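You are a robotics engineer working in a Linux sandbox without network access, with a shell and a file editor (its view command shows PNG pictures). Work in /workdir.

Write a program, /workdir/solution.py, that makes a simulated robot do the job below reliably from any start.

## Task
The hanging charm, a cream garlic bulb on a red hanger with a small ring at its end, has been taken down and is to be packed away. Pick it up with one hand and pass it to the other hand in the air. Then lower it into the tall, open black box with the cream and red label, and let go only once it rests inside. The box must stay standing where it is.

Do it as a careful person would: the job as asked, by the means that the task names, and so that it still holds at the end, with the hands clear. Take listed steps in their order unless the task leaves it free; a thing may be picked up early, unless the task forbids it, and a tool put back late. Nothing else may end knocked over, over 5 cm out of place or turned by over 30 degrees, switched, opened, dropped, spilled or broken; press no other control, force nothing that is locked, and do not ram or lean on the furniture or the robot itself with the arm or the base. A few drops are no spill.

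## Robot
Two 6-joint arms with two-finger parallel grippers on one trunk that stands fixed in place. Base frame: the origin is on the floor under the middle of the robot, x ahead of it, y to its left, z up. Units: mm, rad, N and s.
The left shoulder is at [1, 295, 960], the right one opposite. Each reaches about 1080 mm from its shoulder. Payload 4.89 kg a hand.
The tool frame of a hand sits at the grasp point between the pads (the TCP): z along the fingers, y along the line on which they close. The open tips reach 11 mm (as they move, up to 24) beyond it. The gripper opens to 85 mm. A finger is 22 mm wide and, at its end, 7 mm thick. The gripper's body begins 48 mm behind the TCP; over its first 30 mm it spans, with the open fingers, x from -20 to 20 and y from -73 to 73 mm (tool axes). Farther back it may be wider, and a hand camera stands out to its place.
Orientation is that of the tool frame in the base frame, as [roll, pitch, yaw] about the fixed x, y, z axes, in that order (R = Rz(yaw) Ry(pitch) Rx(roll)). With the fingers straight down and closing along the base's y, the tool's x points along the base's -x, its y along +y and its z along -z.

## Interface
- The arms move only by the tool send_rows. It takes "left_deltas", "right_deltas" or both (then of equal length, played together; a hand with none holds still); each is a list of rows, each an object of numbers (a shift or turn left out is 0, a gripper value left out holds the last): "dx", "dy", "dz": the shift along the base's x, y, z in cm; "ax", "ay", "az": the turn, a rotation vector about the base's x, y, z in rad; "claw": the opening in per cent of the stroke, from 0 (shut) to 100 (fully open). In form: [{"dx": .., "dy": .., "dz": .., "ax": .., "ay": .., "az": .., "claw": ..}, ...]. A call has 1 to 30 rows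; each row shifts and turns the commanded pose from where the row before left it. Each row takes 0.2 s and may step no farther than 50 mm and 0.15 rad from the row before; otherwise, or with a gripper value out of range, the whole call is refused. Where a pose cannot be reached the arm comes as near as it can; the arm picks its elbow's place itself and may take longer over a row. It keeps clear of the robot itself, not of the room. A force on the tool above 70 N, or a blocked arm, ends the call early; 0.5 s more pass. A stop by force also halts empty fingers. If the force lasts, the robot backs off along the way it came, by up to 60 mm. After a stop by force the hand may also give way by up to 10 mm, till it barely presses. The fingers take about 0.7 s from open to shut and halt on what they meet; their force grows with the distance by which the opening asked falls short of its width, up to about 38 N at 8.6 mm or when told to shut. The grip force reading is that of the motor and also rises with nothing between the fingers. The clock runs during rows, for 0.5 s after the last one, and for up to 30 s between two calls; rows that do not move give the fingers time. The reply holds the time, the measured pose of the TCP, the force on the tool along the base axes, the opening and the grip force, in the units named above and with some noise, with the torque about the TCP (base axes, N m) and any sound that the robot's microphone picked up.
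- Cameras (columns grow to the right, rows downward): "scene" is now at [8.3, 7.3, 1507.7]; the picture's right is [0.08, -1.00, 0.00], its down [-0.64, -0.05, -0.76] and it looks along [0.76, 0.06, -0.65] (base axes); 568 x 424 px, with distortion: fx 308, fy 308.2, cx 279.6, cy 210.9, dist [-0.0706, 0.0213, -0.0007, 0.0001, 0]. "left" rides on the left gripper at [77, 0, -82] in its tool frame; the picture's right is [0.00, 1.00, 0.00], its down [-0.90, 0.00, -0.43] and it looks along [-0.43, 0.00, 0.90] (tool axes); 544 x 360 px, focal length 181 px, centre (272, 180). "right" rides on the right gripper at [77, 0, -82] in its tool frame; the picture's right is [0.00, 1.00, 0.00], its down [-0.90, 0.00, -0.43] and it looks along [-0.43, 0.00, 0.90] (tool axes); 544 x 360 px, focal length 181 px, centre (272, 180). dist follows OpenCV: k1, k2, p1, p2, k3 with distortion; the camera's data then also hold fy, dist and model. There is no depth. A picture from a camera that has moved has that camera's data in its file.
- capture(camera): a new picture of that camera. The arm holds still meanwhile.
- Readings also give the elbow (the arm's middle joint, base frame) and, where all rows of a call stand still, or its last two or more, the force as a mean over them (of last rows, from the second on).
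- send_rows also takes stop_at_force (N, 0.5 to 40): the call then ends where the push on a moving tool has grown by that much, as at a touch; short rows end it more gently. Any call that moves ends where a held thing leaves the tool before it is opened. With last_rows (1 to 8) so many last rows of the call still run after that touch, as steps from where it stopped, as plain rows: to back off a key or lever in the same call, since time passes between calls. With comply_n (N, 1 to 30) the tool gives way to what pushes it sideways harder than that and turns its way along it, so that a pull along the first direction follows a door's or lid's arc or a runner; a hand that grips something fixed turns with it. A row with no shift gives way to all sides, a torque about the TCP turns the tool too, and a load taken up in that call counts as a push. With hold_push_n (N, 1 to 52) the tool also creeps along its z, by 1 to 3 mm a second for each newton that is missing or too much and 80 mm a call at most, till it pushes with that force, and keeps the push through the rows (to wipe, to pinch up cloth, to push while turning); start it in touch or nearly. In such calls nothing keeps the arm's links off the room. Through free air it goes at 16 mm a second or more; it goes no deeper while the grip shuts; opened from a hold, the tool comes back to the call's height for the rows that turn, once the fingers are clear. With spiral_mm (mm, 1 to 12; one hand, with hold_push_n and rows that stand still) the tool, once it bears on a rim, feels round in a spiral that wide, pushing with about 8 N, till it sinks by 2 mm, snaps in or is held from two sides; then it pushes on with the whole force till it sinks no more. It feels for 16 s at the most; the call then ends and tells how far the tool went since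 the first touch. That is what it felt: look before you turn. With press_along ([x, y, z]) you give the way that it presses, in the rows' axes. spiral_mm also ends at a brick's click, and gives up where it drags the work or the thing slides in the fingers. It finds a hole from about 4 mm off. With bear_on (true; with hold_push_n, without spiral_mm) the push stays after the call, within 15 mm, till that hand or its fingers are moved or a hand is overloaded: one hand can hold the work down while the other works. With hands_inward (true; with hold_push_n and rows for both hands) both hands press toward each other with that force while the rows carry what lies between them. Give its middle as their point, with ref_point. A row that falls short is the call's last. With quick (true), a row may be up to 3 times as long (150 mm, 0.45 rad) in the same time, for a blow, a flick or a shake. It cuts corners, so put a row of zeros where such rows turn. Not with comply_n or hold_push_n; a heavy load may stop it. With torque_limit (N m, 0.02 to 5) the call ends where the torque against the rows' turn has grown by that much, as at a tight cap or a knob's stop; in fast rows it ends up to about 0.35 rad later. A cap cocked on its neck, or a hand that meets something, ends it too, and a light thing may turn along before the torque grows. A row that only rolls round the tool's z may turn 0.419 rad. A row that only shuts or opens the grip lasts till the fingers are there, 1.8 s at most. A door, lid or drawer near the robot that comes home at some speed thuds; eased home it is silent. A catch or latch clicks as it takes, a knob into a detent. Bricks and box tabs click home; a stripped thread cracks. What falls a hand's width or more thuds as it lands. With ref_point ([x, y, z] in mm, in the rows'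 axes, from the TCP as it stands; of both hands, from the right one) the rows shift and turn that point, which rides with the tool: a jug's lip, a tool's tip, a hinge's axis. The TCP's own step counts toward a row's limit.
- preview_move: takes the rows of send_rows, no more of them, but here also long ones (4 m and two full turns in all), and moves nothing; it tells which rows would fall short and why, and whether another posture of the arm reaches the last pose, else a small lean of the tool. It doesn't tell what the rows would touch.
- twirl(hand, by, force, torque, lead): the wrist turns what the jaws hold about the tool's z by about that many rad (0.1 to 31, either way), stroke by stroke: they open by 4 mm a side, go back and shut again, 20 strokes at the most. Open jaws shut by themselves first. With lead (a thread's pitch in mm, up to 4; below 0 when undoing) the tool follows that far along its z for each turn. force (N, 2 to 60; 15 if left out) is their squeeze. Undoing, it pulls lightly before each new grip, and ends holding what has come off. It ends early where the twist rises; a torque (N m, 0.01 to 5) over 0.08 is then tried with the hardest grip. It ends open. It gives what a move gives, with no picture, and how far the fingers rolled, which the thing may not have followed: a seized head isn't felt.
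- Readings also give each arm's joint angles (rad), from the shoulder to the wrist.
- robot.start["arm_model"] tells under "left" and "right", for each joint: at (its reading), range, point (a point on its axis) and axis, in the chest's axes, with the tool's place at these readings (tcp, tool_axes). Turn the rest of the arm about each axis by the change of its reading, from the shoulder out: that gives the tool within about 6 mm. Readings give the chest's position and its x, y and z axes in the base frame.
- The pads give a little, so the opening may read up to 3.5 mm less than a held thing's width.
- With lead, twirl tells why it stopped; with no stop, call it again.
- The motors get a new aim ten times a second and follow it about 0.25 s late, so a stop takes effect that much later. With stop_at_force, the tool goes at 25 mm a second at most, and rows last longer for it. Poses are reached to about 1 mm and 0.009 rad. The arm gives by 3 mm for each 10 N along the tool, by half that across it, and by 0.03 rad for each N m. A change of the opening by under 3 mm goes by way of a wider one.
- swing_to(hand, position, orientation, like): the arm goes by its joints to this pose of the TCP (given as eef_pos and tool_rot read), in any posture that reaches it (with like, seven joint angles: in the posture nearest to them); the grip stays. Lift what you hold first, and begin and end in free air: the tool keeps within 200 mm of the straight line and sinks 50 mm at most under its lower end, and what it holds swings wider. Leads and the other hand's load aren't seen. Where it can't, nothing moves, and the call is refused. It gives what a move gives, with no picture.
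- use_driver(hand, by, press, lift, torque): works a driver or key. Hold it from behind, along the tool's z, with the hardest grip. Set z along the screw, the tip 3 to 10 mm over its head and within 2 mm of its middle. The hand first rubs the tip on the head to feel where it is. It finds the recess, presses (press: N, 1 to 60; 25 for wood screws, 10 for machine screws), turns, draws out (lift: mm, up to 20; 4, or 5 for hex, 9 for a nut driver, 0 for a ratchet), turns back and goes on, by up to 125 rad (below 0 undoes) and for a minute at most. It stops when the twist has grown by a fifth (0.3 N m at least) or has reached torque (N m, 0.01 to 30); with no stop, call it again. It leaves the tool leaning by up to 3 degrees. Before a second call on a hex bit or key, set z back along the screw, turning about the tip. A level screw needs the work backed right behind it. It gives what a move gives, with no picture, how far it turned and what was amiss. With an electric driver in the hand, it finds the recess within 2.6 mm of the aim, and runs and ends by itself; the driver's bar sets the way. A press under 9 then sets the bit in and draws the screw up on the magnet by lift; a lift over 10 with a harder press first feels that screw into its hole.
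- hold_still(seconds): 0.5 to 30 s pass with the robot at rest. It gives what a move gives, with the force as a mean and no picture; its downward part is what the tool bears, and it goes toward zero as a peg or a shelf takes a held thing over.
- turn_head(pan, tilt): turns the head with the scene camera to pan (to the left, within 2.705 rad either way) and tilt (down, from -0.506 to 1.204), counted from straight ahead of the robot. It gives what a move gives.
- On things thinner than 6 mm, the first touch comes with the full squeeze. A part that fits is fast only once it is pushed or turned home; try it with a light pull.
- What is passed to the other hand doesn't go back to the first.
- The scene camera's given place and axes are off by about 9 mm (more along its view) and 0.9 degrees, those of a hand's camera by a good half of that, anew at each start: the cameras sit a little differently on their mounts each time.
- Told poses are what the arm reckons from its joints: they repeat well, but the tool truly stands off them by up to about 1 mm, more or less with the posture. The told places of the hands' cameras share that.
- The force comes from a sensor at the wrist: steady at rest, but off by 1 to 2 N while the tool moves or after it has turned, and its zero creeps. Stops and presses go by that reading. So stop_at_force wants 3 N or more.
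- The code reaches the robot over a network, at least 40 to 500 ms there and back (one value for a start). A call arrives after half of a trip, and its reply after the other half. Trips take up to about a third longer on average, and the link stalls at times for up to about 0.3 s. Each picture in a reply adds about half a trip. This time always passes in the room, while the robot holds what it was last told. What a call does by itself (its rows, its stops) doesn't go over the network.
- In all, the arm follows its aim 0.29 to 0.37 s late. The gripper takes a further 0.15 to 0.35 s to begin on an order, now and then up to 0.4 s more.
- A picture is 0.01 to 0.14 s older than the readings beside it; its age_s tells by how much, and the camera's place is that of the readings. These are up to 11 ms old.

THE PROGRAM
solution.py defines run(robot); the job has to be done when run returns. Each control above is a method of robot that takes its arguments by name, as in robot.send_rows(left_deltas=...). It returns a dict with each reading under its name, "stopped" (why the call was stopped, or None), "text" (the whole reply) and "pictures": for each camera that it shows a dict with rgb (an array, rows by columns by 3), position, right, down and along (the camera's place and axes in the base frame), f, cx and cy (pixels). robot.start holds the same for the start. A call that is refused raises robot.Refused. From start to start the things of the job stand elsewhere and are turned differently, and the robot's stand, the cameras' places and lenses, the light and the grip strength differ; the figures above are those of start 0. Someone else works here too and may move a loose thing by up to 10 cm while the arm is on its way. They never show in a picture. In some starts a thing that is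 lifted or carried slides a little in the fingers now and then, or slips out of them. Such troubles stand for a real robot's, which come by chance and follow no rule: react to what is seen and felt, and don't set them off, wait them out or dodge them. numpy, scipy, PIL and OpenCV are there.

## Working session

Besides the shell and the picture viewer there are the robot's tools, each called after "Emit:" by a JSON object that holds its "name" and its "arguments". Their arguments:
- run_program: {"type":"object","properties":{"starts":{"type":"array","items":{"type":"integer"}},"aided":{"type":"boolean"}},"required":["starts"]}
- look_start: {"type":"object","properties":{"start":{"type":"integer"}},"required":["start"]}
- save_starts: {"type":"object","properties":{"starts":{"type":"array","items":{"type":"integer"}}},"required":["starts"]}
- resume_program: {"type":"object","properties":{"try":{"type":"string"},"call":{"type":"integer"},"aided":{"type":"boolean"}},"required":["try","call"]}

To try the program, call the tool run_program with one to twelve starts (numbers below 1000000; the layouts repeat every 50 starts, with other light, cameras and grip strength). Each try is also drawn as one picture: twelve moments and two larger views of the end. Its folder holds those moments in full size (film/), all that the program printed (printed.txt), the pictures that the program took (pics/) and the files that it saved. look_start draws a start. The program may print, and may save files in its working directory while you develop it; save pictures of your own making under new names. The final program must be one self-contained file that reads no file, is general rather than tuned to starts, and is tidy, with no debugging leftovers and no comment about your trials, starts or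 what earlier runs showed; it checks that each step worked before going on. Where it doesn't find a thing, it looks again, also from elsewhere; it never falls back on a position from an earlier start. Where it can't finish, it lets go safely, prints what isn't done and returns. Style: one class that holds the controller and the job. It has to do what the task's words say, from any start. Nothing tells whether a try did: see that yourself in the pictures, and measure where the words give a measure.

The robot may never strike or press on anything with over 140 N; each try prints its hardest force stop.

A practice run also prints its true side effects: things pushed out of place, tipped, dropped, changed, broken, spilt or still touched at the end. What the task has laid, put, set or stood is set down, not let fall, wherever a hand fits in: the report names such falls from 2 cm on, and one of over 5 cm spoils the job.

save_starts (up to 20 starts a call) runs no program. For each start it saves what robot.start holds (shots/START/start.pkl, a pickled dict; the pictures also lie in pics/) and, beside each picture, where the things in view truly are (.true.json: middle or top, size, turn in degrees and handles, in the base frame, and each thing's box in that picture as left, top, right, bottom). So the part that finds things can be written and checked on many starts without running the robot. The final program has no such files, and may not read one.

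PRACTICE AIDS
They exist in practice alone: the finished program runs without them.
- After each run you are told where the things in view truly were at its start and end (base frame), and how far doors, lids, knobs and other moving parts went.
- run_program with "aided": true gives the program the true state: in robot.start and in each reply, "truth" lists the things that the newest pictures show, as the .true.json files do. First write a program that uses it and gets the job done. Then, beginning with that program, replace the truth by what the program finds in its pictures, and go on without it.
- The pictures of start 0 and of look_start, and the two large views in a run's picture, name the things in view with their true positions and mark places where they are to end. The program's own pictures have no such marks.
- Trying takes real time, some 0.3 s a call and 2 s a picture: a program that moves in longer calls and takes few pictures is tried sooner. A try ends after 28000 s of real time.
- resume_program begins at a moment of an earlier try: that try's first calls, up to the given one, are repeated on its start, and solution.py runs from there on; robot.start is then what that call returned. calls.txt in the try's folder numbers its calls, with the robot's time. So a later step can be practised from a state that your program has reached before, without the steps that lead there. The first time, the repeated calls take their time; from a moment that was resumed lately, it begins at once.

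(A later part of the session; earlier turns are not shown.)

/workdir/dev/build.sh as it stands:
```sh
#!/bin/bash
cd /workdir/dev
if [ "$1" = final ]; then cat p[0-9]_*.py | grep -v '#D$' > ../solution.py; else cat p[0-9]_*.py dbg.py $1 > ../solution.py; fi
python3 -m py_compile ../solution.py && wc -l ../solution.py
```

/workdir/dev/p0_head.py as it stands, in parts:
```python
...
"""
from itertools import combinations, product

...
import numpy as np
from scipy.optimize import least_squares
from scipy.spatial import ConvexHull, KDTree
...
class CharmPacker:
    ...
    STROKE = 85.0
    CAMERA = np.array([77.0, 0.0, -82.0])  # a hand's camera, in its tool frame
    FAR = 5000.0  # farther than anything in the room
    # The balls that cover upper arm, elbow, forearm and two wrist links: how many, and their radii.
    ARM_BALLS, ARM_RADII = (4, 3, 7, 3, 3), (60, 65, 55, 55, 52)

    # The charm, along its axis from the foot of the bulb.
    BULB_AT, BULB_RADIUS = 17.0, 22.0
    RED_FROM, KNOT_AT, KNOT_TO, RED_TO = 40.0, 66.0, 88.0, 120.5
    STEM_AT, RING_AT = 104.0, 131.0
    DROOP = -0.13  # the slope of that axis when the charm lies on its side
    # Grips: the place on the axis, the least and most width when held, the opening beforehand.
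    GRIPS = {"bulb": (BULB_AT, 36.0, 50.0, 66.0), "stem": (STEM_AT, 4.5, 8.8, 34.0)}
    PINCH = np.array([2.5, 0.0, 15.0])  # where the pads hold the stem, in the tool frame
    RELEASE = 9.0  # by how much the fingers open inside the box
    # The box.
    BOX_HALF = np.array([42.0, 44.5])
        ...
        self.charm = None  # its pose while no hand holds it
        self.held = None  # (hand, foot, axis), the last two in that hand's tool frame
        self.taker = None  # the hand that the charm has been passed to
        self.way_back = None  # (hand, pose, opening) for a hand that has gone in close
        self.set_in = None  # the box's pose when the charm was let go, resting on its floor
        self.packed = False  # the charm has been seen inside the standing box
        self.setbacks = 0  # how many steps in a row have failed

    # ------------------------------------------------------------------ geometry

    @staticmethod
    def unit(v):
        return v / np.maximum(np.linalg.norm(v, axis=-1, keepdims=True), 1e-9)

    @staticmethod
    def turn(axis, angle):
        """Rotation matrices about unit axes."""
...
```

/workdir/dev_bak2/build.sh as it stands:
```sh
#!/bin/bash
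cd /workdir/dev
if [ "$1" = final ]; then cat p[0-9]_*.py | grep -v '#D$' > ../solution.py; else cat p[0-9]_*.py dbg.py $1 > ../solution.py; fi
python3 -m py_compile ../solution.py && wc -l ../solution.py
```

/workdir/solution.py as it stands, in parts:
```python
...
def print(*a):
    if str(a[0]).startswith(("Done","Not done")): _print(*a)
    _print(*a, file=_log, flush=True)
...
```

```bash
cd /workdir/dev; cat p3_move.py p4_plan.py
```

```text
    # ------------------------------------------------------------------ clearance

    def hand_balls(self, hand, pos, rot, width):
        """Balls that cover the hand and its arm, for a stack of poses."""
        balls = np.concatenate(self.hand_parts(width))
        centres = np.concatenate([balls[:, :3] @ np.swapaxes(rot, -1, -2) + pos[..., None, :],
                                  self.inverse(hand, pos, rot)[1]], -2)
        return centres, np.r_[balls[:, 3], np.repeat(self.ARM_RADII, self.ARM_BALLS)]

    def charm_balls(self, foot, axis):
        along = np.array([20, 52, 66, 80, 95, 105, 115, self.RING_AT])
        return (foot[..., None, :] + along[:, None] * axis[..., None, :],
                np.array([23, 9, 10, 10, 4, 4, 4, 11]))

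    def above_counter(self, centres, radii):
        heights = np.where(centres[..., 0] > self.AREA[0], centres[..., 2] - radii, self.FAR)
        return heights.min(-1) - (self.top or 0)

    def hand_height(self, pos, rot, *widths):
        """How high the lowest part of the hand is over the counter, for a long stack of poses."""
        balls = np.concatenate([part for width in widths for part in self.hand_parts(width)])
        return pos[:, 2] + np.min(rot[:, 2] @ balls[:, :3].T - balls[:, 3], 1) - self.top

    def off_box(self, centres, radii, hollow=False):
        """The gap between balls and the box: to its walls if hollow, else to all of it."""
        if self.box is None:
            return np.full(centres.shape[:-2], self.FAR)
        out = np.abs(self.in_box_axes(centres)) - self.BOX_HALF
        flat = np.linalg.norm(np.maximum(out, 0), axis=-1) + np.minimum(out.max(-1), 0)
        if hollow:
            flat = np.maximum(flat, -flat - self.BOX_WALL)
        high = centres[..., 2] - self.top - self.BOX_HEIGHT
        gap = np.where((flat > 0) & (high > 0), np.hypot(flat, high), np.maximum(flat, high))
        return np.min(gap - radii, -1)

    def in_box_axes(self, points):
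        return (points[..., :2] - self.box[:2]) @ self.turn(self.UP, self.box[2])[:2, :2]

    @staticmethod
    def apart(one, two):
        """The gap between two sets of balls."""
        gaps = np.linalg.norm(one[0][..., :, None, :] - two[0][..., None, :, :], axis=-1)
        return np.min(gaps - one[1][:, None] - two[1], (-2, -1))

    # ------------------------------------------------------------------ moving

    def leg(self, hand, goal, share):
        """Poses at these shares of a straight way, rolling the way round that the wrist allows."""
        (from_pos, from_rot), (to_pos, to_rot) = self.pose(hand), goal
        swing = np.cross(from_rot[:, 2], to_rot[:, 2])
        swung = self.turn(self.unit(swing), share * np.arctan2(
            np.linalg.norm(swing), from_rot[:, 2] @ to_rot[:, 2])) @ from_rot
        rest = swung[-1].T @ to_rot
        roll = np.arctan2(rest[1, 0], rest[0, 0])
        pos = from_pos + share[:, None] * (to_pos - from_pos)
        rot = swung @ self.turn(self.UP, share * roll)
        if np.abs(np.diff(self.inverse(hand, pos, rot)[0][:, 5])).max() > np.pi:
            rot = swung @ self.turn(self.UP, share * (roll - np.copysign(2 * np.pi, roll)))
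        return pos, rot

    def way_margins(self, paths, widths):
        """What a pair of paths keeps in hand along the way; all is well above zero."""
        balls = {hand: self.hand_balls(hand, *paths[hand], widths[hand]) for hand in self.HANDS}
        margins = [self.apart(*balls.values()) - 25]
        for hand in self.HANDS:
            margins += [100 * (self.slack(hand, *paths[hand]) + 0.03),
                        self.above_counter(*balls[hand]) - 50, self.off_box(*balls[hand]) - 25]
        if self.held:
            hand = self.held[0]
            charm = self.charm_balls(*self.held_charm(*paths[hand]))
            margins += [self.above_counter(*charm) - 40, self.off_box(*charm) - 20,
                        self.apart(charm, balls[self.OTHER[hand]]) - 20]
        return np.array(margins)

    def route(self, goals, widths):
        """Clear paths for both hands to their goals, with the least detour, or None."""
        widest = {hand: max(self.width(hand), widths.get(hand, 0)) for hand in self.HANDS}
        share = np.linspace(0, 1, 49)
        hump = np.sin(np.pi / 2 * np.minimum(4 * np.minimum(share, 1 - share), 1))[:, None]
        for picks in sorted(product(range(len(self.DETOURS)), repeat=2), key=sum):
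            progress = np.clip(1.4 * share - 0.2, 0, 1) if any(picks) else share
            paths = {}
            for hand, pick in zip(goals, picks):
                pos, rot = self.leg(hand, goals[hand], progress)
                paths[hand] = pos + hump * self.DETOURS[pick] * [1, self.SIDE[hand], 1], rot
            margins = self.way_margins(paths, widest)
            if np.all(margins.min(1) > np.minimum(margins[:, [0, -1]].min(1), 0) - 3):
                if any(picks): print("detour", picks)  #D
                return paths
        return None

    def travel(self, goals, widths=None):
        """Take both hands to their goals through free air, by way of their own sides if need be."""
        widths = widths or {}
        aside = {hand: self.lookout(hand, self.ASIDE) for hand in self.HANDS}
        direct = self.route(goals, widths)
        for stage in [goals] if direct else [aside, goals]:
            paths = direct or self.route(stage, widths)
            if not paths:
                raise RuntimeError("no clear way for the hands")
            if self.play(paths, 28 if self.held else 44, widths):
                raise RuntimeError("a move was stopped on its way")

    def slide(self, hand, pos, rot, stride, touch=None):
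        """Move one hand in a straight line; True if it was stopped, as by a touch of that force."""
        path = self.leg(hand, (pos, rot), np.linspace(0, 1, 9))
        return self.play({hand: path}, stride, {}, touch)

    def play(self, paths, stride, widths, touch=None):
        """Send paths as rows of at most stride mm, and let the arms settle; True if stopped."""
        turns = {hand: Rotation.from_matrix(rot) for hand, (_, rot) in paths.items()}
        lengths = np.max([np.maximum(np.linalg.norm(np.diff(pos, axis=0), axis=1),
                                     320 * (turns[hand][1:] * turns[hand][:-1].inv()).magnitude())
                          for hand, (pos, _) in paths.items()], 0)
        marks = np.r_[0, np.cumsum(lengths + 1e-6)]
        ramp = [] if touch else [0.25, 0.6]
        steps = ramp + [1.0] * max(int(np.ceil(marks[-1] / stride - 2 * sum(ramp))), 1) + ramp[::-1]
        stations = np.minimum(np.r_[0, np.cumsum(steps)] / sum(steps), 1) * marks[-1]
        rows = {}
        for hand, (pos, _) in paths.items():
            places = np.stack([np.interp(stations, marks, column) for column in pos.T], -1)
            rots = Slerp(marks, turns[hand])(stations)
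            deltas = np.c_[np.diff(places, axis=0) / 10, (rots[1:] * rots[:-1].inv()).as_rotvec()]
            rows[hand] = [dict(zip(("dx", "dy", "dz", "ax", "ay", "az"), row))
                          for row in deltas.tolist()] + [{}, {}]
            if hand in widths:
                rows[hand][0]["claw"] = 100 * widths[hand] / self.STROKE
        options = {"stop_at_force": touch} if touch else {}
        for k in range(0, len(steps) + 1, 30):
            if self.send({hand: part[k:k + 30] for hand, part in rows.items()}, **options):
                return True
        for hand, (pos, _) in paths.items():
            if np.linalg.norm(self.pose(hand)[0] - pos[-1]) > 8:
                raise RuntimeError(f"the {hand} arm fell short of its goal")
        return False

    def send(self, rows, **options):
        """Send each hand's rows and see that the charm is still held; True if they were stopped."""
        before = self.held and self.width(self.held[0])
        deltas = {hand + "_deltas": part for hand, part in rows.items()}
        self.state = self.robot.send_rows(**deltas, **options)
        stopped = bool(self.state["stopped"])
        if self.held and self.width(self.held[0]) < max(before - 1.5, 1.5):
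            self.state = self.robot.hold_still(seconds=1.0)
            if self.width(self.held[0]) < 1.5:
                self.held = None
                raise RuntimeError("the charm slipped out of the fingers")
        return stopped

    def set_fingers(self, hand, width):
        self.send({hand: [{"claw": 100 * min(width / self.STROKE, 1)}, {}, {}]})

    def touch_down(self, hand, pos, rot, above=7.0, below=10.0):
        """Lower a hand to about this pose, by feel; False if it finds no firm ground there."""
        touched = (self.slide(hand, pos + (above + 3) * self.UP, rot, 5, touch=4)
                   or self.slide(hand, pos - below * self.UP, rot, 1, touch=3))
        print("touch", touched, self.pose(hand)[0] - pos, self.state[hand + "_wrist_force"])  #D
        if self.pose(hand)[0][2] > pos[2] + above:
            raise RuntimeError("the hand met something too soon on its way down")
        return touched

    def grasp(self, hand, part, charm):
        """Shut a hand on a part of the charm, and see by the width that it has got it."""
        _, narrowest, widest, _ = self.GRIPS[part]
        self.set_fingers(hand, 0)
        if not narrowest < self.width(hand) < widest:
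            raise RuntimeError(f"the {hand} hand missed the {part}")
        self.take(hand, *charm)

    def let_go(self, retreat, play=RELEASE):
        hand, self.held = self.held[0], None
        self.way_back = hand, retreat, self.width(hand) + play
        self.back_off()

    def back_off(self):
        """Draw out the hand that has gone in close, opened unless it carries the charm."""
        if self.way_back:
            hand, pose, opening = self.way_back
            if not (self.held and self.held[0] == hand) and self.width(hand) < opening - 3:
                self.set_fingers(hand, opening)
            self.way_back = None
            self.slide(hand, *pose, 10)

    def take(self, hand, foot, axis):
        """Note that this hand holds the charm, which now has this pose."""
        pos, rot = self.pose(hand)
        foot, axis = (foot - pos) @ rot, axis @ rot
        if self.width(hand) < self.GRIPS["stem"][2]:  # the flat pads line the stem up
            foot[1] = axis[1] = 0.0
        self.held, self.charm = (hand, foot, self.unit(axis)), None

    def held_charm(self, pos, rot):
        """The held charm's poses for these poses of the hand."""
        return pos + rot @ self.held[1], rot @ self.held[2]

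    # ------------------------------------------------------------------ planning

    def strain(self, hand, pos, rot):
        """A cost that grows as poses near the edge of what the arm can do; infinite beyond it."""
        slack = self.slack(hand, pos, rot)
        return np.where(slack > 0, (np.maximum(0.45 - slack, 0) / 0.25) ** 2, np.inf)

    def effort(self, hand, pos, rot):
        """How far the joints have to turn from where they are."""
        now = self.inverse(hand, *self.pose(hand))[0]
        return np.linalg.norm(self.inverse(hand, pos, rot)[0] - now, axis=-1)

    @staticmethod
    def ranked(cost, limit=3000):
        """Indices of the cheapest candidates, without the impossible ones."""
        return np.argsort(cost)[:min(limit, np.isfinite(cost).sum())]

    def frame_along(self, axis, roll):
        """Frames with x along an axis and, before they are rolled about it, z downward."""
        side = self.unit(np.cross(axis, self.UP + [1e-3, 0, 0]))
        return self.turn(axis, roll) @ np.stack([axis, side, np.cross(axis, side)], -1)

    def bulb_grip(self, foot, axis, roll, pitch=0.55, skew=0.0, flip=0.0):
        """Tool poses with the pads on the lying bulb, the fingers pitched toward the ring."""
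        rot = self.turn(self.UP, skew) @ self.frame_along(self.unit(axis * [1, 1, 0]), roll)
        rot = rot @ self.turn(self.ACROSS, pitch) @ self.turn(self.UP, flip)
        return foot + self.BULB_AT * axis - 10 * rot[..., 2], rot

    def stem_grip(self, foot, axis, roll, slant=0.8, flip=0.0):
        """Tool poses with the pads on the stem, the fingers slanting toward the bulb."""
        rot = self.frame_along(axis, roll) @ self.turn(self.ACROSS, -slant)
        return foot + self.STEM_AT * axis - rot @ self.PINCH, rot @ self.turn(self.UP, flip)

    def stand_off(self, foot, axis, roll):
        """Where the second hand waits for the pass, with a view of the stem from the side."""
        return self.drawn_back(*self.stem_grip(foot, axis, roll, 0.45), 60)

    def drawn_back(self, pos, rot, back, up=0.0):
        return pos - back * rot[..., 2] + up * self.UP, rot

    def hover(self, pos, rot):
        """Where a hand waits before it goes down to a grip on the counter."""
        return self.drawn_back(pos, rot, 55, 25)

    def carrying(self, bulbs, frames):
        """Tool poses that put the held bulb at these points, its axis along each frame's x."""
        _, foot, axis = self.held
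        side = self.unit(np.cross(self.UP, axis))
        rot = frames @ np.array([axis, side, np.cross(axis, side)])
        return bulbs - rot @ (foot + self.BULB_AT * axis), rot

    def bulb_height(self, axis):
        """How high the middle of the bulb is over the surface that it rests on."""
        level = np.hypot(axis[..., 0], axis[..., 1])
        return np.hypot(self.BULB_AT * axis[..., 2], self.BULB_RADIUS * level)

    def open_spots(self):
        """Points of the counter, each with a cost for being near its edge, clutter or the box."""
        spots = self.plane(self.top, 40.0).reshape(-1, 3)
        edges = ConvexHull(self.bare[:, :2]).equations
        inland = -np.max(spots[:, :2] @ edges[:, :2].T + edges[:, 2], 1)
        to_box = np.linalg.norm(spots[:, :2] - self.box[:2], axis=1)
        to_hand = np.linalg.norm((spots - self.pose(self.held[0])[0])[:, :2], axis=1)
        return spots, ((to_hand + 0.5 * to_box) / 150 + self.cluttered(spots)
                       + (np.maximum(135 - inland, 0) / 35) ** 2
                       + (np.maximum(200 - to_box, 0) / 50) ** 2)

    def cluttered(self, points):
        """A cost for points that are far from anywhere the counter was seen to be bare."""
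        return (np.maximum(KDTree(self.bare[:, :2]).query(points[:, :2])[0] - 40, 0) / 15) ** 2

    def picker(self):
        """The hand that is to pick the charm up; before the pass, the other must reach the box."""
        left, right = (np.linalg.norm((self.box - self.shoulder(hand))[:2]) for hand in self.HANDS)
        return self.taker or ("right" if right > max(left, self.STOW_REACH) else "left")

    def plan_pick(self):
        """The hand, the part of the charm and the tool pose for the best grip on the counter.

        The first hand takes the bulb with its camera over the hanger, and the second the stem.
        Any other grip only serves to lay the charm down again in a better way.
        """
        hand, upright, options = self.picker(), self.charm[1][2] > 0.5, []
        if self.taker or upright:
            rolls = np.arange(-3.0, 3.2, 0.15) if upright else np.arange(-0.3, 0.31, 0.075)
            roll, slant, flip = self.choices(rolls, [0.6, 0.7, 0.8], [0, np.pi])
            stem = self.stem_grip(*self.charm, roll, slant, flip)
            askew = self.effort(hand, *stem) if upright else (roll / 0.12) ** 2
            options += [(hand, "stem", stem, askew + ((slant - 0.8) / 0.1) ** 2)]
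        if not upright:
            roll, pitch, skew, flip = self.choices(
                np.arange(-0.45, 0.46, 0.075), np.arange(-1.08, 1.1, 0.12),
                np.arange(-0.75, 0.76, 0.15), [0, np.pi])
            bulb = self.bulb_grip(*self.charm, roll, pitch, skew, flip)
            askew = (skew / 0.25) ** 2 + (roll / 0.3) ** 2
            proper = np.where((pitch < 0) | (flip > 0), np.inf, askew + ((pitch - 0.55) / 0.4) ** 2)
            makeshift = askew + 20 + 10 * pitch ** 2
            options += [(hand, "bulb", bulb, makeshift)]
            if not self.taker:
                options += [(hand, "bulb", bulb, proper),
                            (self.OTHER[hand], "bulb", bulb, makeshift + 100)]
        plans = [self.best_grip(*option) for option in options]
        if not any(plans):
            self.charm = None
            raise RuntimeError("the charm is where no grip reaches it")
        print("pick plans", [(round(p[0], 1), *p[1:3]) for p in plans if p])  #D
        return min(filter(None, plans), key=lambda plan: plan[0])[1:]

    def best_grip(self, hand, part, poses, cost):
        """The cheapest of some grips that is reached and clear, raised as the counter demands."""
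        (pos, rot), (_, narrowest, _, opening) = poses, self.GRIPS[part]
        wanted = 3.0 if part == "bulb" else 0.0
        lift = np.maximum(wanted - self.hand_height(pos, rot, narrowest, opening), 0)
        pos = pos + lift[:, None] * self.UP
        way = np.linspace(pos, self.hover(pos, rot)[0], 3), np.array([rot] * 3)
        cost = cost + np.where(lift < 9, lift / 4, np.inf) + self.strain(hand, *way).max(0)
        best = self.ranked(cost)
        for group in np.array_split(best, 10) if len(best) > 100 else [best]:
            balls = self.hand_balls(hand, way[0][:, group], way[1][:, group], opening)
            gap = self.off_box(*balls).min(0)
            total = cost[group] + np.where(gap > 6, np.maximum(25 - gap, 0) / 8, np.inf)
            for k in self.ranked(total, 1):
                return total[k], hand, part, (pos[group[k]], rot[group[k]])
        return None

    def plan_pass(self):
        """The first hand's pose for the pass and the second's roll about the charm, or None."""
        giver, _, axis = self.held
        taker = self.OTHER[giver]
        if giver != self.picker() or axis[0] < 0.3 or self.width(giver) < self.GRIPS["bulb"][1]:
            return None  # a makeshift grip
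        spots, spot_cost = self.open_spots()
        spot, height, azimuth, rise, roll = self.choices(
            self.ranked(spot_cost, 24), [110, 150, 190],
            -self.SIDE[giver] * np.arange(0.8, 2.4, 0.25), np.arange(0, 0.8, 0.25),
            np.arange(-1.2, 1.21, 0.3))
        pos, rot = self.carrying(spots[spot] + height[:, None] * self.UP,
                                 self.frame_along(self.heading(azimuth, rise), roll))
        cost = (spot_cost[spot] + height / 60
                + self.strain(giver, pos, rot) + self.effort(giver, pos, rot))
        give, roll = self.choices(self.ranked(cost, 5000), np.arange(-1.5, 1.51, 0.25))
        pos, rot = pos[give], rot[give]
        grip = self.stem_grip(*self.held_charm(pos, rot), roll)
        cost = cost[give] + 2 * self.strain(taker, *grip) + 2 * grip[1][:, 2, 2]
        return next((((pos[k], rot[k]), roll[k]) for k in self.ranked(cost)
                     if self.pass_is_clear((pos[k], rot[k]), roll[k], 30)), None)

    def pass_is_clear(self, give, roll, margin):
        """Whether a pass is in reach and clear of the room, with the hands clear of each other."""
        giver, charm, balls = self.held[0], self.held_charm(*give), []
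        taker = self.OTHER[giver]
        ways = ((giver, "bulb", give, self.drawn_back(*give, 60)),
                (taker, "stem", self.stem_grip(*charm, roll), self.stand_off(*charm, roll)))
        for hand, part, *poses in ways:
            way = [np.array(stack) for stack in zip(*poses)]
            centres, radii = self.hand_balls(hand, *way, self.GRIPS[part][3])
            gaps = (self.off_box(centres, radii), self.above_counter(centres, radii) - 25,
                    20 + 150 * self.slack(hand, *way))
            if np.min(gaps) < margin:
                return False
            balls.append((centres[0], radii))
        return min(self.apart(*balls) / 0.7, self.off_box(*self.charm_balls(*charm))) > margin

    def plan_stow(self, near=None):
        """The tool pose that stands the held charm on the box's floor with most room, or None.

        With near, the pose is kept close to that earlier one.
        """
        hand = self.held[0]
        opening = self.width(hand) + self.RELEASE

        def poses(x):
            tilt = Rotation.from_rotvec(x[:, :3] * [1, 1, 0]).as_matrix()
            frames = tilt @ self.turn(self.UP, x[:, 2]) @ self.turn(self.ACROSS, -np.pi / 2)
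            height = self.top + self.BOX_WALL + self.bulb_height(frames[..., 0])
            return self.carrying(np.c_[self.box[:2] + x[:, 3:], height], frames)

        def margins(pos, rot):
            fingers, charm = (self.off_box(*balls, hollow=True) for balls in (
                self.hand_balls(hand, pos - 2 * self.UP, rot, opening),
                self.charm_balls(*self.held_charm(pos, rot))))
            slack = [self.slack(hand, pos + up * self.UP, rot) for up in (0, self.HALFWAY + 25)]
            return np.minimum(fingers, charm + 1), np.minimum(*slack)

        def score(x):
            pos, rot = poses(x)
            room, slack = margins(pos, rot)
            if near is None:
                detour = 0.3 * self.effort(hand, pos, rot)
            else:
                detour = 12 * np.linalg.norm(rot - near[1], axis=(1, 2))
            return room - detour - (np.maximum(0.25 - slack, 0) / 0.1) ** 2 - 20 * (slack < 0)

        seeds = self.random.uniform(-1, 1, (4000, 5)) * [0.4, 0.4, np.pi, 12, 12]
        pos, rot = poses(self.climb(score, seeds, [0.06, 0.06, 0.1, 3, 3], 14)[0][None])
        room, slack = margins(pos[0], rot[0])
        print("stow plan", round(room, 1), round(slack, 2), np.degrees(np.arccos([(rot[0] @ self.held[2])[2], -rot[0, 2, 2]])))  #D
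        return (pos[0], rot[0]) if room > 1.5 and slack > 0 else None

    def plan_entry(self, rot):
        """The tool pose with the bulb over the box's mouth, leant outward if the reach needs it."""
        hand, foot, axis = self.held
        bulb = np.r_[self.box[:2], self.top + self.BOX_HEIGHT + 45]
        outward = self.unit((bulb - self.shoulder(hand)) * [1, 1, 0])
        rot = self.turn(np.cross(outward, self.UP), np.arange(0, 0.5, 0.04)) @ rot
        pos = bulb - rot @ (foot + self.BULB_AT * axis)
        best = np.argmax(np.minimum(self.slack(hand, pos, rot), 0.12))
        return pos[best], rot[best]

    def plan_lay(self):
        """A tool pose that lays the held charm on the open counter, turned for the next grip."""
        hand, picker = self.held[0], self.picker()
        opening = self.width(hand) + 2 * self.RELEASE
        spots, spot_cost = self.open_spots()
        spot, azimuth, rise, roll = self.choices(
            self.ranked(spot_cost, 100), np.arange(0, 6.2, 0.26), [-0.1, 0.1, 0.3, 0.6],
            np.arange(-0.6, 0.61, 0.15))
        axes = self.heading(azimuth, rise)
        bulbs = spots[spot] + self.bulb_height(axes)[:, None] * self.UP
        feet = bulbs - self.BULB_AT * axes
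        lay = self.carrying(bulbs, self.frame_along(axes, roll))
        hover = self.hover(*lay)
        next_grip = self.stem_grip if self.taker else self.bulb_grip
        grip = next_grip(feet, self.heading(azimuth, self.DROOP), 0.0)
        wrist = self.drawn_back(*grip, 290)[0] - self.shoulder(picker)
        cost = (spot_cost[spot] + self.cluttered(feet + self.RING_AT * axes)
                + 30 * rise + 3 * abs(roll) + 0.3 * self.effort(hand, *lay)
                + self.strain(hand, *lay) + self.strain(hand, *hover)
                + np.maximum(np.linalg.norm(wrist, axis=1) - 780, 0) / 8)
        cost[self.hand_height(*lay, self.width(hand)) < 1] = np.inf
        for k in self.ranked(cost, 9000):
            balls = [self.hand_balls(h, pos[k], rot[k], opening)
                     for h, (pos, rot) in ((hand, lay), (hand, hover), (picker, grip))]
            if all(self.off_box(*b) > 30 for b in balls + [self.charm_balls(feet[k], axes[k])]):
                return lay[0][k], lay[1][k]
        raise RuntimeError("no place was found to lay the charm down")

    def plan_view(self, hand, target, sight, busy):
        """A pose from which a hand's camera sees a point, if it can along the line of sight.

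        It keeps clear of the poses, busy, that the other hand is to take.
        """
        azimuth, rise, distance, roll = self.choices(
            np.arange(-2.4, 2.41, 0.2), [-0.3, -0.5, -0.7, -1.0, -1.3], [200, 250, 300, 380],
            np.arange(0, 6.2, 0.4))
        line = self.heading(azimuth, rise)
        rot = self.frame_along(line, roll) @ self.turn(self.ACROSS, np.pi / 2 + 0.15)
        pos = target - distance[:, None] * line - rot @ self.CAMERA
        cost = (self.strain(hand, pos, rot) + 0.5 * self.effort(hand, pos, rot)
                + np.abs(distance - 250) / 100 - 6 * np.abs(line @ sight))
        other = self.hand_balls(self.OTHER[hand], *map(np.array, zip(*busy)), self.STROKE)
        for k in self.ranked(cost):
            balls = self.hand_balls(hand, pos[k], rot[k], self.STROKE)
            if (self.above_counter(*balls) > 110 and self.off_box(*balls) > 60
                    and self.apart(balls, other).min() > 40):
                return pos[k], rot[k]
        return self.lookout(hand, self.ASIDE)

    def lookout(self, hand, k):
        """One of the poses from which a hand's camera overlooks the counter."""
        x, y, z, azimuth, lean, yaw = self.LOOKOUTS[k]
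        side = self.SIDE[hand]
        height = self.pose(hand)[0][2].clip(1250, 1280) if self.top is None else self.top + z
        return np.array([x, side * y, height]), self.attitude(side * azimuth, lean, side * yaw)
```

```bash
cd /workdir/dev; cat p5_job.py; cat dbg.py
```

```text
    # ------------------------------------------------------------------ the job

    def overlook(self, k):
        self.travel({hand: self.lookout(hand, k) for hand in self.HANDS})
        return self.look()

    def look_into_box(self):
        hand = "left" if self.box[1] > 0 else "right"
        aside = self.lookout(self.OTHER[hand], self.ASIDE)
        mouth = np.r_[self.box[:2], self.top + self.BOX_HEIGHT]
        self.travel({hand: self.plan_view(hand, mouth, self.UP, [aside]), self.OTHER[hand]: aside})
        return self.look()

    def survey(self):
        """Measure the counter and the cameras, and look for the box and the charm."""
        views = []
        for k in range(3):
            views += self.overlook(k)
            self.top = self.top or self.find_counter(views[-2:])
        if self.top is None:
            raise RuntimeError("the counter was not found")
        self.calibrate(views)
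        if self.track_box(views):
            self.charm = self.find_charm(views)

    def search(self):
        """Look from one place after another until the charm is seen, in the box or outside it."""
        def spotted(views):
            if self.track_box(views):
                self.packed = self.seen_in_box(views)
                self.charm = None if self.packed else self.find_charm(views)
            return self.packed or self.charm

        views = self.look()
        for k in range(len(self.LOOKOUTS)):
            views = views[-2:] + self.overlook(k)
            if spotted(views):
                return
            if k == 0 and self.box is not None and spotted(views[-2:] + self.look_into_box()):
                return
        raise RuntimeError(f"the {'box' if self.box is None else 'charm'} was not found")

    def pick(self):
        """Take the charm off the counter, making sure on the way that it still lies there."""
        hand, part, (pos, rot) = self.plan_pick()
        watcher, (along, _, _, opening) = self.OTHER[hand], self.GRIPS[part]
        (foot, axis), hover = self.charm, self.hover(pos, rot)
        between = 0.7 * (foot + self.KNOT_AT * axis) + 0.3 * np.r_[self.box[:2], self.top]
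        watch = self.plan_view(watcher, between, self.UP, [(pos, rot), hover])
        self.travel({hand: hover, watcher: watch}, {hand: opening, watcher: self.STROKE})
        views, box = self.look(), self.box
        self.track_box(views)
        if self.track_lying(views) > 8:
            raise RuntimeError("the charm is not where it was")
        if not self.box_views or np.linalg.norm((self.box - box)[:2]) > 8:
            raise RuntimeError("the box is not where it was")
        pos = pos + self.charm[0] - foot + along * (self.charm[1] - axis)
        self.way_back = hand, hover, opening
        if part == "stem" and axis[2] < 0.5:  # so low that the fingertips feel for the counter
            self.touch_down(hand, pos, rot, below=6.0)
            self.slide(hand, self.pose(hand)[0] + 0.8 * self.UP, rot, 5)
        elif self.slide(hand, pos, rot, 5, touch=6):
            raise RuntimeError("the fingers met something on the way down")
        if self.track_lying(self.look()) > 6:
            raise RuntimeError("the charm is no longer between the fingers")
        self.grasp(hand, part, self.charm)
        self.back_off()

    def pass_over(self, give, roll):
        """The free hand takes the stem in the air; only then does the other let go of the bulb."""
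        giver = self.held[0]
        taker, opening = self.OTHER[giver], self.GRIPS["stem"][3]
        wait = self.stand_off(*self.held_charm(*give), roll)
        self.travel({giver: give, taker: wait}, {taker: opening})
        self.way_back = taker, wait, opening
        for farthest in (90, 15, 15, 0):
            if not self.track_held(self.look()):
                raise RuntimeError("the charm was not seen in the hand")
            charm = self.held_charm(*self.pose(giver))
            pos, rot = self.stem_grip(*charm, roll)
            distance = np.linalg.norm(pos - self.pose(taker)[0])
            if distance < 3:
                break
            if distance > farthest or not self.pass_is_clear(self.pose(giver), roll, 10):
                raise RuntimeError("the charm has shifted in the hand")
            if self.slide(taker, pos, rot, 5, touch=7):
                raise RuntimeError("the second hand met something on its way to the stem")
        self.grasp(taker, "stem", charm)
        self.way_back = giver, self.drawn_back(*give, 60), self.GRIPS["bulb"][3]
        self.taker = taker
        self.back_off()

    def stow(self, pos, rot):
        """Lower the charm until the box's floor bears it, let go and draw the hand out."""
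        hand = self.held[0]
        watcher, entry = self.OTHER[hand], self.plan_entry(rot)
        mouth = np.r_[self.box[:2], self.top + self.BOX_HEIGHT + 15]
        busy = [entry, (pos, rot), self.drawn_back(pos, rot, 90)]
        watch = self.plan_view(watcher, mouth, rot[:, 1], busy)
        self.travel({hand: entry, watcher: watch}, {watcher: self.STROKE})
        pos, rot = self.check_stow(pos, rot)
        entry = self.plan_entry(rot)
        self.way_back = hand, entry, self.width(hand)
        if (self.slide(hand, *entry, 10)
                or self.slide(hand, pos + self.HALFWAY * self.UP, rot, 5, touch=4)):
            raise RuntimeError("the charm met something on its way into the box")
        if not self.touch_down(hand, pos, rot):
            raise RuntimeError("the floor of the box was not felt")
        self.set_in = self.box
        self.let_go(self.drawn_back(*self.pose(hand), 90))

    def check_stow(self, pos, rot):
        """Look at the box and the charm again, and correct a stowing pose that is nearly right."""
        views = self.look()
        if not self.track_box(views) and not (self.box_views and self.setbacks):
            self.box_views = []
            raise RuntimeError("the box was not seen under the hand")
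        if not self.track_held(views):
            raise RuntimeError("the charm was not seen in the hand")
        plan = self.plan_stow((pos, rot))
        if not plan or np.linalg.norm(plan[0] - pos) > 20 or np.linalg.norm(plan[1] - rot) > 0.4:
            raise RuntimeError("the charm is not lined up with the box")
        return plan

    def lay_down(self):
        """Put the charm back on the counter, to take it afresh or to leave it safe."""
        hand = self.held[0]
        pos, rot = self.plan_lay()
        hover = self.hover(pos, rot)
        watch = self.plan_view(self.OTHER[hand], pos + 40 * self.UP, rot[:, 1], [(pos, rot), hover])
        self.travel({hand: hover, self.OTHER[hand]: watch}, {self.OTHER[hand]: self.STROKE})
        self.track_held(self.look())
        foot, axis = self.held_charm(pos, rot)
        sag = max(self.top + self.bulb_height(axis) - (foot + self.BULB_AT * axis)[2], 0)
        self.way_back = hand, hover, self.width(hand)
        if not self.touch_down(hand, pos, rot, sag + 15, 25):
            raise RuntimeError("the counter was not felt")
        self.let_go(hover, 2 * self.RELEASE)
        self.charm = self.find_charm(self.look())

    def lower_here(self):
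        """Lower the charm straight down, and let go of it if something bears it."""
        hand = self.held[0]
        pos, rot = self.pose(hand)
        if not self.slide(hand, np.r_[pos[:2], self.top], rot, 2, touch=4):
            raise RuntimeError("nothing below the hand bears the charm")
        self.let_go(self.drawn_back(*self.pose(hand), 90))

    def advance(self):
        """Do the next step. A charm that is held in a way that leads nowhere is laid down again."""
        if self.bare is None:
            self.survey()
        elif not self.held and not (self.charm and self.box_views):
            self.search()
        elif not self.held:
            self.set_in = None
            self.pick()
        elif self.setbacks > 2:
            self.lay_down()
        else:
            sightings = (self.track_box(self.overlook(k)) for k in range(len(self.LOOKOUTS)))
            if not (self.box_views or any(sightings)):
                raise RuntimeError("the box was not found")
            plan = self.plan_stow() if self.taker else self.plan_pass()
            if not plan:
                self.lay_down()
            elif self.taker:
                self.stow(*plan)
            else:
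                self.pass_over(*plan)

    def give_up(self):
        """Leave the charm on the counter, or else on whatever is below it, with the hands clear."""
        for put_down in (self.lay_down, self.lay_down, self.lower_here):
            try:
                self.back_off()
                if self.held:
                    put_down()
            except (RuntimeError, self.robot.Refused) as trouble:
                print(f"Setback: {trouble}")

    def run(self):
        for _ in range(30):
            try:
                self.back_off()
                self.advance()
                self.setbacks = 0
            except (RuntimeError, self.robot.Refused) as trouble:
                print(f"Setback: {trouble}")
                self.setbacks += 1
            if self.packed or self.setbacks > 5:
                break
        if not self.packed:
            self.give_up()
            print("Not done: the charm is not in the box"
                  + ("." if self.taker else ", and was not passed to the other hand."))
        elif self.set_in is None:
            print("Not done as asked: the charm slipped into the box before it was set down.")
        elif np.linalg.norm((self.box - self.set_in)[:2]) > 15:
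            print("Not done as asked: the charm is in the box, but the box has left its place.")
        else:
            print("Done: the charm was passed to the other hand and stands in the box.")


def run(robot):
    CharmPacker(robot).run()


import pickle, time
np.set_printoptions(precision=2, suppress=True, linewidth=200)
_log = open("log.txt", "w")
_print = print
def print(*a):
    if str(a[0]).startswith(("Done","Not done")): _print(*a)
    _print(*a, file=_log, flush=True)
class Link:
    def __init__(s, r): s.r, s.start, s.Refused, s.truth = r, r.start, r.Refused, {}
    def __getattr__(s, n):
        def f(**k):
            r = getattr(s.r, n)(**k); s.__dict__["n"] = s.__dict__.get("n", 0) + 1
            if n == "capture":
                for t in r.get("truth", []): s.truth[t["name"]] = t
            else:
                ex = [l for l in r["text"].split("\n") if not l.startswith(("time", "left_", "right_", "chest", "head", "left joints", "right joints"))]
                print(f"  #{s.n} {n} t={r['time']} L{r['left_eef_pos']} w{r['left_width']} F{r['left_wrist_force']} R{r['right_eef_pos']} w{r['right_width']} F{r['right_wrist_force']}", *ex)
            return r
        return f
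def run(robot):
    link = Link(robot); c = CharmPacker(link); saved = []; fits = []; S = []
    def ce(p):
        t = link.truth.get("garlic charm")
        if p is None: return ("NONE", t and t["centre"])
        m = p[0] + 71 * p[1]; tilt = np.degrees(np.arccos(p[1][2]))
        return (m.round(1), "az", round(np.degrees(np.arctan2(p[1][1], p[1][0]))), "tilt", round(tilt)) + (("ERR", (m - t["centre"]).round(1), round(tilt - t["tilt"], 1)) if t else ())
    def be():
        t = link.truth.get("recipe box")
        return (c.box,) + (("ERR", (c.box[:2] - t["centre"][:2]).round(1), round((np.degrees(c.box[2]) - t["yaw"] + 45) % 180 - 45, 1)) if t and c.box is not None else ())
    def wrap(name, before=None, after=None):
        if not hasattr(c, name): return
        f = getattr(c, name)
        def g(*a, **k):
            if before: before(*a)
            try: r = f(*a, **k)
            except RuntimeError as e:
                if not getattr(e, "seen", 0): e.seen = 1; S.append(f"!{str(e)[:60]}@{c.state['time']:.0f}"); print("RAISE", name, e)
                raise
            if after: after(r)
            return r
        setattr(c, name, g)
    def pop():
        x = list(fits); fits.clear(); return x
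    def save(vs):
        saved.append(1)
        pickle.dump(dict(views=[{k: (v[k].astype(np.uint8) if k == "rgb" else v[k]) for k in ("hand", "rgb", "f", "centre", "place", "axes", "hands")} for v in vs], truth=dict(link.truth), state={k: v for k, v in c.state.items() if k != "pictures"},
                         vars={k: v for k, v in c.__dict__.items() if k not in ("robot", "state") and not callable(v)}), open(f"look{len(saved):02d}.pkl", "wb"))
        print("look", len(saved))
    wrap("look", lambda *a: link.truth.clear(), save)
    for n in ("fit_box", "fit_charm"): wrap(n, None, lambda r: fits.append(np.array(c.dbg)))
    wrap("calibrate", None, lambda r: print("top", round(c.top, 1), len(c.bare), c.mounts))
    wrap("track_box", None, lambda r: print("BOX", r, *be(), *pop()))
    wrap("find_charm", None, lambda r: print("FIND", *ce(r), *pop()))
    wrap("find_in_box", None, lambda r: print("INBOX", *ce(r), *pop()))
    wrap("track_lying", None, lambda r: print("LYING", round(r, 1), *ce(c.charm), *pop()))
    wrap("track_held", None, lambda r: print("HELD", r, *ce(c.held_charm(*c.pose(c.held[0]))), *pop(), "in hand", c.held[1] + c.held[2] * (17 if c.width(c.held[0]) > 28 else 104), c.held[2]))
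    for n in ("survey", "search", "pick", "pass_over", "stow", "lay_down", "draw_near", "give_up", "withdraw"):
        wrap(n, lambda *a, n=n: (print("==", n), S.append(n)))
    if "HOOK" in globals(): HOOK(c, link)
    try: c.run()
    finally: _print(" ".join(S))
```

```bash
cd /workdir/dev && sed -i 's/    RED_FROM, KNOT_AT, KNOT_TO, RED_TO = 40.0, 66.0, 88.0, 120.5/    RED_FROM, KNOT_AT, RED_TO = 40.0, 66.0, 120.5/' p0_head.py && sed -i 's/"the charm has shifted in the hand"/"the hands are not lined up for the pass"/' p5_job.py && ./build.sh final && cd .. && grep -n "#D\|dbg\|open(\|pickle\|truth\|print(" solution.py; awk 'length>100' solution.py | wc -l
python3 - <<'E'
import ast,re
src=open('/workdir/solution.py').read()
t=ast.parse(src)
cls=[n for n in t.body if isinstance(n,ast.ClassDef)][0]
names=[]
for n in cls.body:
    if isinstance(n,ast.FunctionDef): names.append(n.name)
    elif isinstance(n,ast.Assign):
        for tg in n.targets:
            names+= [e.id for e in (tg.elts if isinstance(tg,ast.Tuple) else [tg])]
print("unused:",[n for n in names if len(re.findall(r'\b'+n+r'\b',src))<2])
for imp in ("combinations","product","cv2","least_squares","ConvexHull","KDTree","Rotation","Slerp"): print(imp,len(re.findall(r'\b'+imp+r'\b',src)))
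attrs=set(re.findall(r'self\.(\w+)',src))
init=set(re.findall(r'self\.(\w+) =',src[src.index('def __init__'):src.index('geometry')]))
print("undefined:",attrs-set(names)-init)
E
sed -n 275,340p solution.py
```

```text
1258 ../solution.py
1232:                print(f"Setback: {trouble}")
1241:                print(f"Setback: {trouble}")
1247:            print("Not done: the charm is not in the box"
1250:            print("Not done as asked: the charm slipped into the box before it was set down.")
1252:            print("Not done as asked: the charm is in the box, but the box has left its place.")
1254:            print("Done: the charm was passed to the other hand and stands in the box.")
0
unused: ['__init__']
combinations 3
product 5
cv2 21
least_squares 2
ConvexHull 2
KDTree 2
Rotation 7
Slerp 2
undefined: set()
        for hand, (pos, rot, width) in view["hands"].items():
            parts = self.hand_parts(width)
            for part in parts[:-3] if hand == view["hand"] else parts:
                corners = part[:, None, :3] + part[:, None, 3:] * cube
                solids.append(corners.reshape(-1, 3) @ rot.T + pos)
        view["depth"] = self.depth_map(view, solids)
        view["free"] = cv2.erode(np.float32(view["depth"] == self.FAR), None, iterations=margin)

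    def plane(self, height, cell):
        """A level grid of points over the work area."""
        x, y = np.meshgrid(np.arange(*self.AREA[:2], cell), np.arange(*self.AREA[2:], cell),
                           indexing="ij")
        return np.stack([x, y, np.full_like(x, height)], -1)

    def speckle(self, view, grid):
        """The counter's grain as seen from above, at unit contrast, and where it is valid."""
        pixels = self.project(view, grid)
        steep = self.unit(self.eye(view)[0] - grid)[..., 2] > 0.45
        valid = cv2.erode(np.float32(steep & (self.sample(view["free"], pixels) > 0.99)), None)
        grey = self.sample(view["rgb"].mean(2), pixels)
        grain = cv2.GaussianBlur(grey, None, 1.0) - cv2.GaussianBlur(grey, None, 3.0)
        return valid * grain / np.sqrt(cv2.GaussianBlur(grain ** 2, None, 4.0) + 4), valid

    def find_counter(self, views):
        """The height at which most features of two views lie, or None."""
        sift = cv2.SIFT_create(contrastThreshold=0.02)
        (keys_a, a), (keys_b, b) = (
            sift.detectAndCompute(v["rgb"].mean(2).astype(np.uint8), v["free"].astype(np.uint8))
            for v in views)
        if min(len(keys_a), len(keys_b)) < 2:
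            return None
        pairs = np.array([(keys_a[best.queryIdx].pt, keys_b[best.trainIdx].pt)
                          for best, second in cv2.BFMatcher().knnMatch(a, b, 2)
                          if best.distance < 0.85 * second.distance]).reshape(-1, 2, 2)
        heights = np.arange(600.0, 1150.0, 4.0)
        first, second = (self.ground(view, pairs[:, k], heights[:, None, None])
                         for k, view in enumerate(views))
        votes = np.sum(np.linalg.norm(first - second, axis=-1) < 25, 1)
        return heights[votes > 0.8 * votes.max()].mean() if votes.max() >= 12 else None

    def match_grain(self, views, search):
        """Pixels that show the same spots of the counter, for each pair of views."""
        cell, half = 2.0, 14
        grid, reach = self.plane(self.top, cell), half + int(search / cell)
        maps, matches = [self.speckle(view, grid) for view in views], []
        spots = list(product(*(range(reach, n - reach - 1, 20) for n in grid.shape[:2])))
        for (one, (a, valid_a)), (two, (b, valid_b)) in combinations(zip(views, maps), 2):
            pairs = []
            for i, j in spots:
                patch = np.s_[i - half:i + half + 1, j - half:j + half + 1]
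                if min(valid_a[patch].mean(), valid_b[patch].mean()) < 0.95:
                    continue
                around = b[i - reach:i + reach + 1, j - reach:j + reach + 1]
                fit = cv2.matchTemplate(around, a[patch], cv2.TM_CCORR_NORMED)
                u, v = np.unravel_index(fit.argmax(), fit.shape)
                if fit[u, v] > 0.7 and min(u, v) > 0 and max(u, v) < len(fit) - 1:
                    before, after = fit[[u - 1, u], [v, v - 1]], fit[[u + 1, u], [v, v + 1]]
                    sharpness = 2 * fit[u, v] - before - after + 1e-6
                    shift = (u, v) + 0.5 * (after - before) / sharpness
                    pairs.append((grid[i, j], grid[i, j] + np.r_[cell * (shift - reach + half), 0]))
            if len(pairs) > 3:
                first, second = np.swapaxes(pairs, 0, 1)
                matches.append((one, self.project(one, first), two, self.project(two, second)))
        return matches

    def calibrate(self, views):
```

Emit:
{"name": "run_program", "arguments": {"starts": [20,21,22,23,24,25,26,27,28,29,30,31]}}

```text
start 20: the program ran to its end; ended at 110 s after 41 calls; force stops 0; side effects: none; picture: runs/016_start20/film.png
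truly, at the start (base frame, mm): garlic charm middle [830.0, 46.0, 955.0], turned -167.0 degrees; recipe box middle [815.0, -240.0, 1002.0], turned 172.0 degrees
truly, at the end (base frame, mm): garlic charm middle [822.0, -245.0, 1014.0], turned 95.0 degrees; recipe box middle [815.0, -240.0, 1002.0], turned 172.0 degrees
truly, parts that move: utensil drawer slides from 0 (shut) to 360 (open) mm: 0 at the start, 0 to 0 on the way, 0 at the end; kitchen scale tare button slides from 0 (shut) to 2 (open) mm: -0 at the start, -0 to -0 on the way, -0 at the end
Done: the charm was passed to the other hand and stands in the box.

start 21: the program ran to its end; ended at 115 s after 41 calls; force stops 0; side effects: none; picture: runs/016_start21/film.png
truly, at the start (base frame, mm): garlic charm middle [830.0, 96.0, 955.0], turned -167.0 degrees; recipe box middle [773.0, -121.0, 1002.0], turned -165.0 degrees
truly, at the end (base frame, mm): garlic charm middle [775.0, -130.0, 1014.0], turned 171.0 degrees; recipe box middle [773.0, -121.0, 1002.0], turned -165.0 degrees
truly, parts that move: utensil drawer slides from 0 (shut) to 360 (open) mm: 0 at the start, 0 to 0 on the way, 0 at the end; kitchen scale tare button slides from 0 (shut) to 2 (open) mm: -0 at the start, -0 to -0 on the way, -0 at the end
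Done: the charm was passed to the other hand and stands in the box.

start 22: the program ran to its end; ended at 112 s after 41 calls; force stops 0; side effects: none; picture: runs/016_start22/film.png
truly, at the start (base frame, mm): garlic charm middle [880.0, 96.0, 955.0], turned -167.0 degrees; recipe box middle [812.0, -262.0, 1002.0], turned -21.0 degrees
truly, at the end (base frame, mm): garlic charm middle [820.0, -269.0, 1014.0], turned 87.0 degrees; recipe box middle [812.0, -262.0, 1002.0], turned -21.0 degrees
truly, parts that move: utensil drawer slides from 0 (shut) to 360 (open) mm: 0 at the start, 0 to 0 on the way, 0 at the end; kitchen scale tare button slides from 0 (shut) to 2 (open) mm: -0 at the start, -0 to -0 on the way, -0 at the end; cutlery drawer slides from 0 (shut) to 360 (open) mm: 0 at the start, 0 to 0 on the way, 0 at the end
Done: the charm was passed to the other hand and stands in the box.

start 23: the program ran to its end; ended at 115 s after 42 calls; force stops 0; side effects: none; picture: runs/016_start23/film.png
truly, at the start (base frame, mm): garlic charm middle [930.0, 146.0, 955.0], turned -167.0 degrees; recipe box middle [982.0, -235.0, 1002.0], turned -164.0 degrees
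truly, at the end (base frame, mm): garlic charm middle [990.0, -229.0, 1014.0], turned -134.0 degrees; recipe box middle [982.0, -235.0, 1002.0], turned -164.0 degrees
truly, parts that move: utensil drawer slides from 0 (shut) to 360 (open) mm: 0 at the start, 0 to 0 on the way, 0 at the end; kitchen scale tare button slides from 0 (shut) to 2 (open) mm: -0 at the start, -0 to -0 on the way, -0 at the end; cutlery drawer slides from 0 (shut) to 360 (open) mm: 0 at the start, 0 to 0 on the way, 0 at the end
Done: the charm was passed to the other hand and stands in the box.

start 24: the program ran to its end; ended at 114 s after 42 calls; force stops 0; side effects: none; picture: runs/016_start24/film.png
truly, at the start (base frame, mm): garlic charm middle [830.0, 96.0, 955.0], turned -167.0 degrees; recipe box middle [890.0, -206.0, 1002.0], turned 57.0 degrees
truly, at the end (base frame, mm): garlic charm middle [901.0, -196.0, 1014.0], turned -157.0 degrees; recipe box middle [890.0, -206.0, 1002.0], turned 57.0 degrees
truly, parts that move: utensil drawer slides from 0 (shut) to 360 (open) mm: 0 at the start, 0 to 0 on the way, 0 at the end; kitchen scale tare button slides from 0 (shut) to 2 (open) mm: -0 at the start, -0 to -0 on the way, -0 at the end
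Done: the charm was passed to the other hand and stands in the box.

start 25: the program ran to its end; ended at 104 s after 41 calls; force stops 0; side effects: none; picture: runs/016_start25/film.png
truly, at the start (base frame, mm): garlic charm middle [930.0, 96.0, 955.0], turned -167.0 degrees; recipe box middle [918.0, -170.0, 1002.0], turned -83.0 degrees
truly, at the end (base frame, mm): garlic charm middle [932.0, -177.0, 1012.0], turned -173.0 degrees; recipe box middle [918.0, -170.0, 1002.0], turned -83.0 degrees
truly, parts that move: kitchen scale tare button slides from 0 (shut) to 2 (open) mm: -0 at the start, -0 to -0 on the way, -0 at the end; utensil drawer slides from 0 (shut) to 360 (open) mm: 0 at the start, 0 to 0 on the way, 0 at the end
Done: the charm was passed to the other hand and stands in the box.

start 26: the program ran to its end; ended at 118 s after 41 calls; force stops 0; side effects: none; picture: runs/016_start26/film.png
truly, at the start (base frame, mm): garlic charm middle [930.0, 46.0, 955.0], turned -167.0 degrees; recipe box middle [951.0, -257.0, 1002.0], turned 127.0 degrees
truly, at the end (base frame, mm): garlic charm middle [961.0, -255.0, 1014.0], turned 176.0 degrees; recipe box middle [951.0, -257.0, 1002.0], turned 127.0 degrees
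truly, parts that move: kitchen scale tare button slides from 0 (shut) to 2 (open) mm: -0 at the start, -0 to -0 on the way, -0 at the end; utensil drawer slides from 0 (shut) to 360 (open) mm: 0 at the start, 0 to 0 on the way, 0 at the end
Done: the charm was passed to the other hand and stands in the box.

start 27: the program ran to its end; ended at 119 s after 42 calls; force stops 0; side effects: none; picture: runs/016_start27/film.png
truly, at the start (base frame, mm): garlic charm middle [930.0, 96.0, 955.0], turned -167.0 degrees; recipe box middle [949.0, -162.0, 1002.0], turned -139.0 degrees
truly, at the end (base frame, mm): garlic charm middle [957.0, -160.0, 1011.0], turned -123.0 degrees; recipe box middle [949.0, -162.0, 1002.0], turned -139.0 degrees
truly, parts that move: kitchen scale tare button slides from 0 (shut) to 2 (open) mm: -0 at the start, -0 to -0 on the way, -0 at the end; utensil drawer slides from 0 (shut) to 360 (open) mm: 0 at the start, 0 to 0 on the way, 0 at the end
Done: the charm was passed to the other hand and stands in the box.

start 28: the program ran to its end; ended at 123 s after 41 calls; force stops 0; side effects: none; picture: runs/016_start28/film.png
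truly, at the start (base frame, mm): garlic charm middle [880.0, 96.0, 955.0], turned -167.0 degrees; recipe box middle [923.0, -215.0, 1002.0], turned 126.0 degrees
truly, at the end (base frame, mm): garlic charm middle [935.0, -215.0, 1014.0], turned 175.0 degrees; recipe box middle [923.0, -215.0, 1002.0], turned 126.0 degrees
truly, parts that move: utensil drawer slides from 0 (shut) to 360 (open) mm: 0 at the start, 0 to 0 on the way, 0 at the end; kitchen scale tare button slides from 0 (shut) to 2 (open) mm: -0 at the start, -0 to -0 on the way, -0 at the end
Done: the charm was passed to the other hand and stands in the box.

start 29: the program ran to its end; ended at 112 s after 41 calls; force stops 0; side effects: none; picture: runs/016_start29/film.png
truly, at the start (base frame, mm): garlic charm middle [880.0, 96.0, 955.0], turned -167.0 degrees; recipe box middle [942.0, -185.0, 1002.0], turned -5.0 degrees
truly, at the end (base frame, mm): garlic charm middle [950.0, -189.0, 1013.0], turned 179.0 degrees; recipe box middle [942.0, -185.0, 1002.0], turned -5.0 degrees
truly, parts that move: utensil drawer slides from 0 (shut) to 360 (open) mm: 0 at the start, 0 to 0 on the way, 0 at the end; kitchen scale tare button slides from 0 (shut) to 2 (open) mm: -0 at the start, -0 to -0 on the way, -0 at the end
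Done: the charm was passed to the other hand and stands in the box.

start 30: the program ran to its end; ended at 121 s after 45 calls; force stops 0; side effects: none; picture: runs/016_start30/film.png
truly, at the start (base frame, mm): garlic charm middle [930.0, 96.0, 955.0], turned -167.0 degrees; recipe box middle [935.0, -114.0, 1002.0], turned -68.0 degrees
truly, at the end (base frame, mm): garlic charm middle [960.0, -115.0, 1014.0], turned -171.0 degrees; recipe box middle [935.0, -114.0, 1002.0], turned -68.0 degrees
truly, parts that move: kitchen scale tare button slides from 0 (shut) to 2 (open) mm: -0 at the start, -0 to -0 on the way, -0 at the end; utensil drawer slides from 0 (shut) to 360 (open) mm: 0 at the start, 0 to 0 on the way, 0 at the end
Setback: the hands are not lined up for the pass
Done: the charm was passed to the other hand and stands in the box.

start 31: the program ran to its end; ended at 106 s after 42 calls; force stops 0; side effects: none; picture: runs/016_start31/film.png
truly, at the start (base frame, mm): garlic charm middle [830.0, 146.0, 955.0], turned -167.0 degrees; recipe box middle [863.0, -172.0, 1002.0], turned 50.0 degrees
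truly, at the end (base frame, mm): garlic charm middle [857.0, -157.0, 1014.0], turned -81.0 degrees; recipe box middle [863.0, -172.0, 1002.0], turned 50.0 degrees
truly, parts that move: utensil drawer slides from 0 (shut) to 360 (open) mm: 0 at the start, 0 to 0 on the way, 0 at the end; kitchen scale tare button slides from 0 (shut) to 2 (open) mm: -0 at the start, -0 to -0 on the way, -0 at the end; cutlery drawer slides from 0 (shut) to 360 (open) mm: 0 at the start, 0 to 0 on the way, 0 at the end
Done: the charm was passed to the other hand and stands in the box.
```

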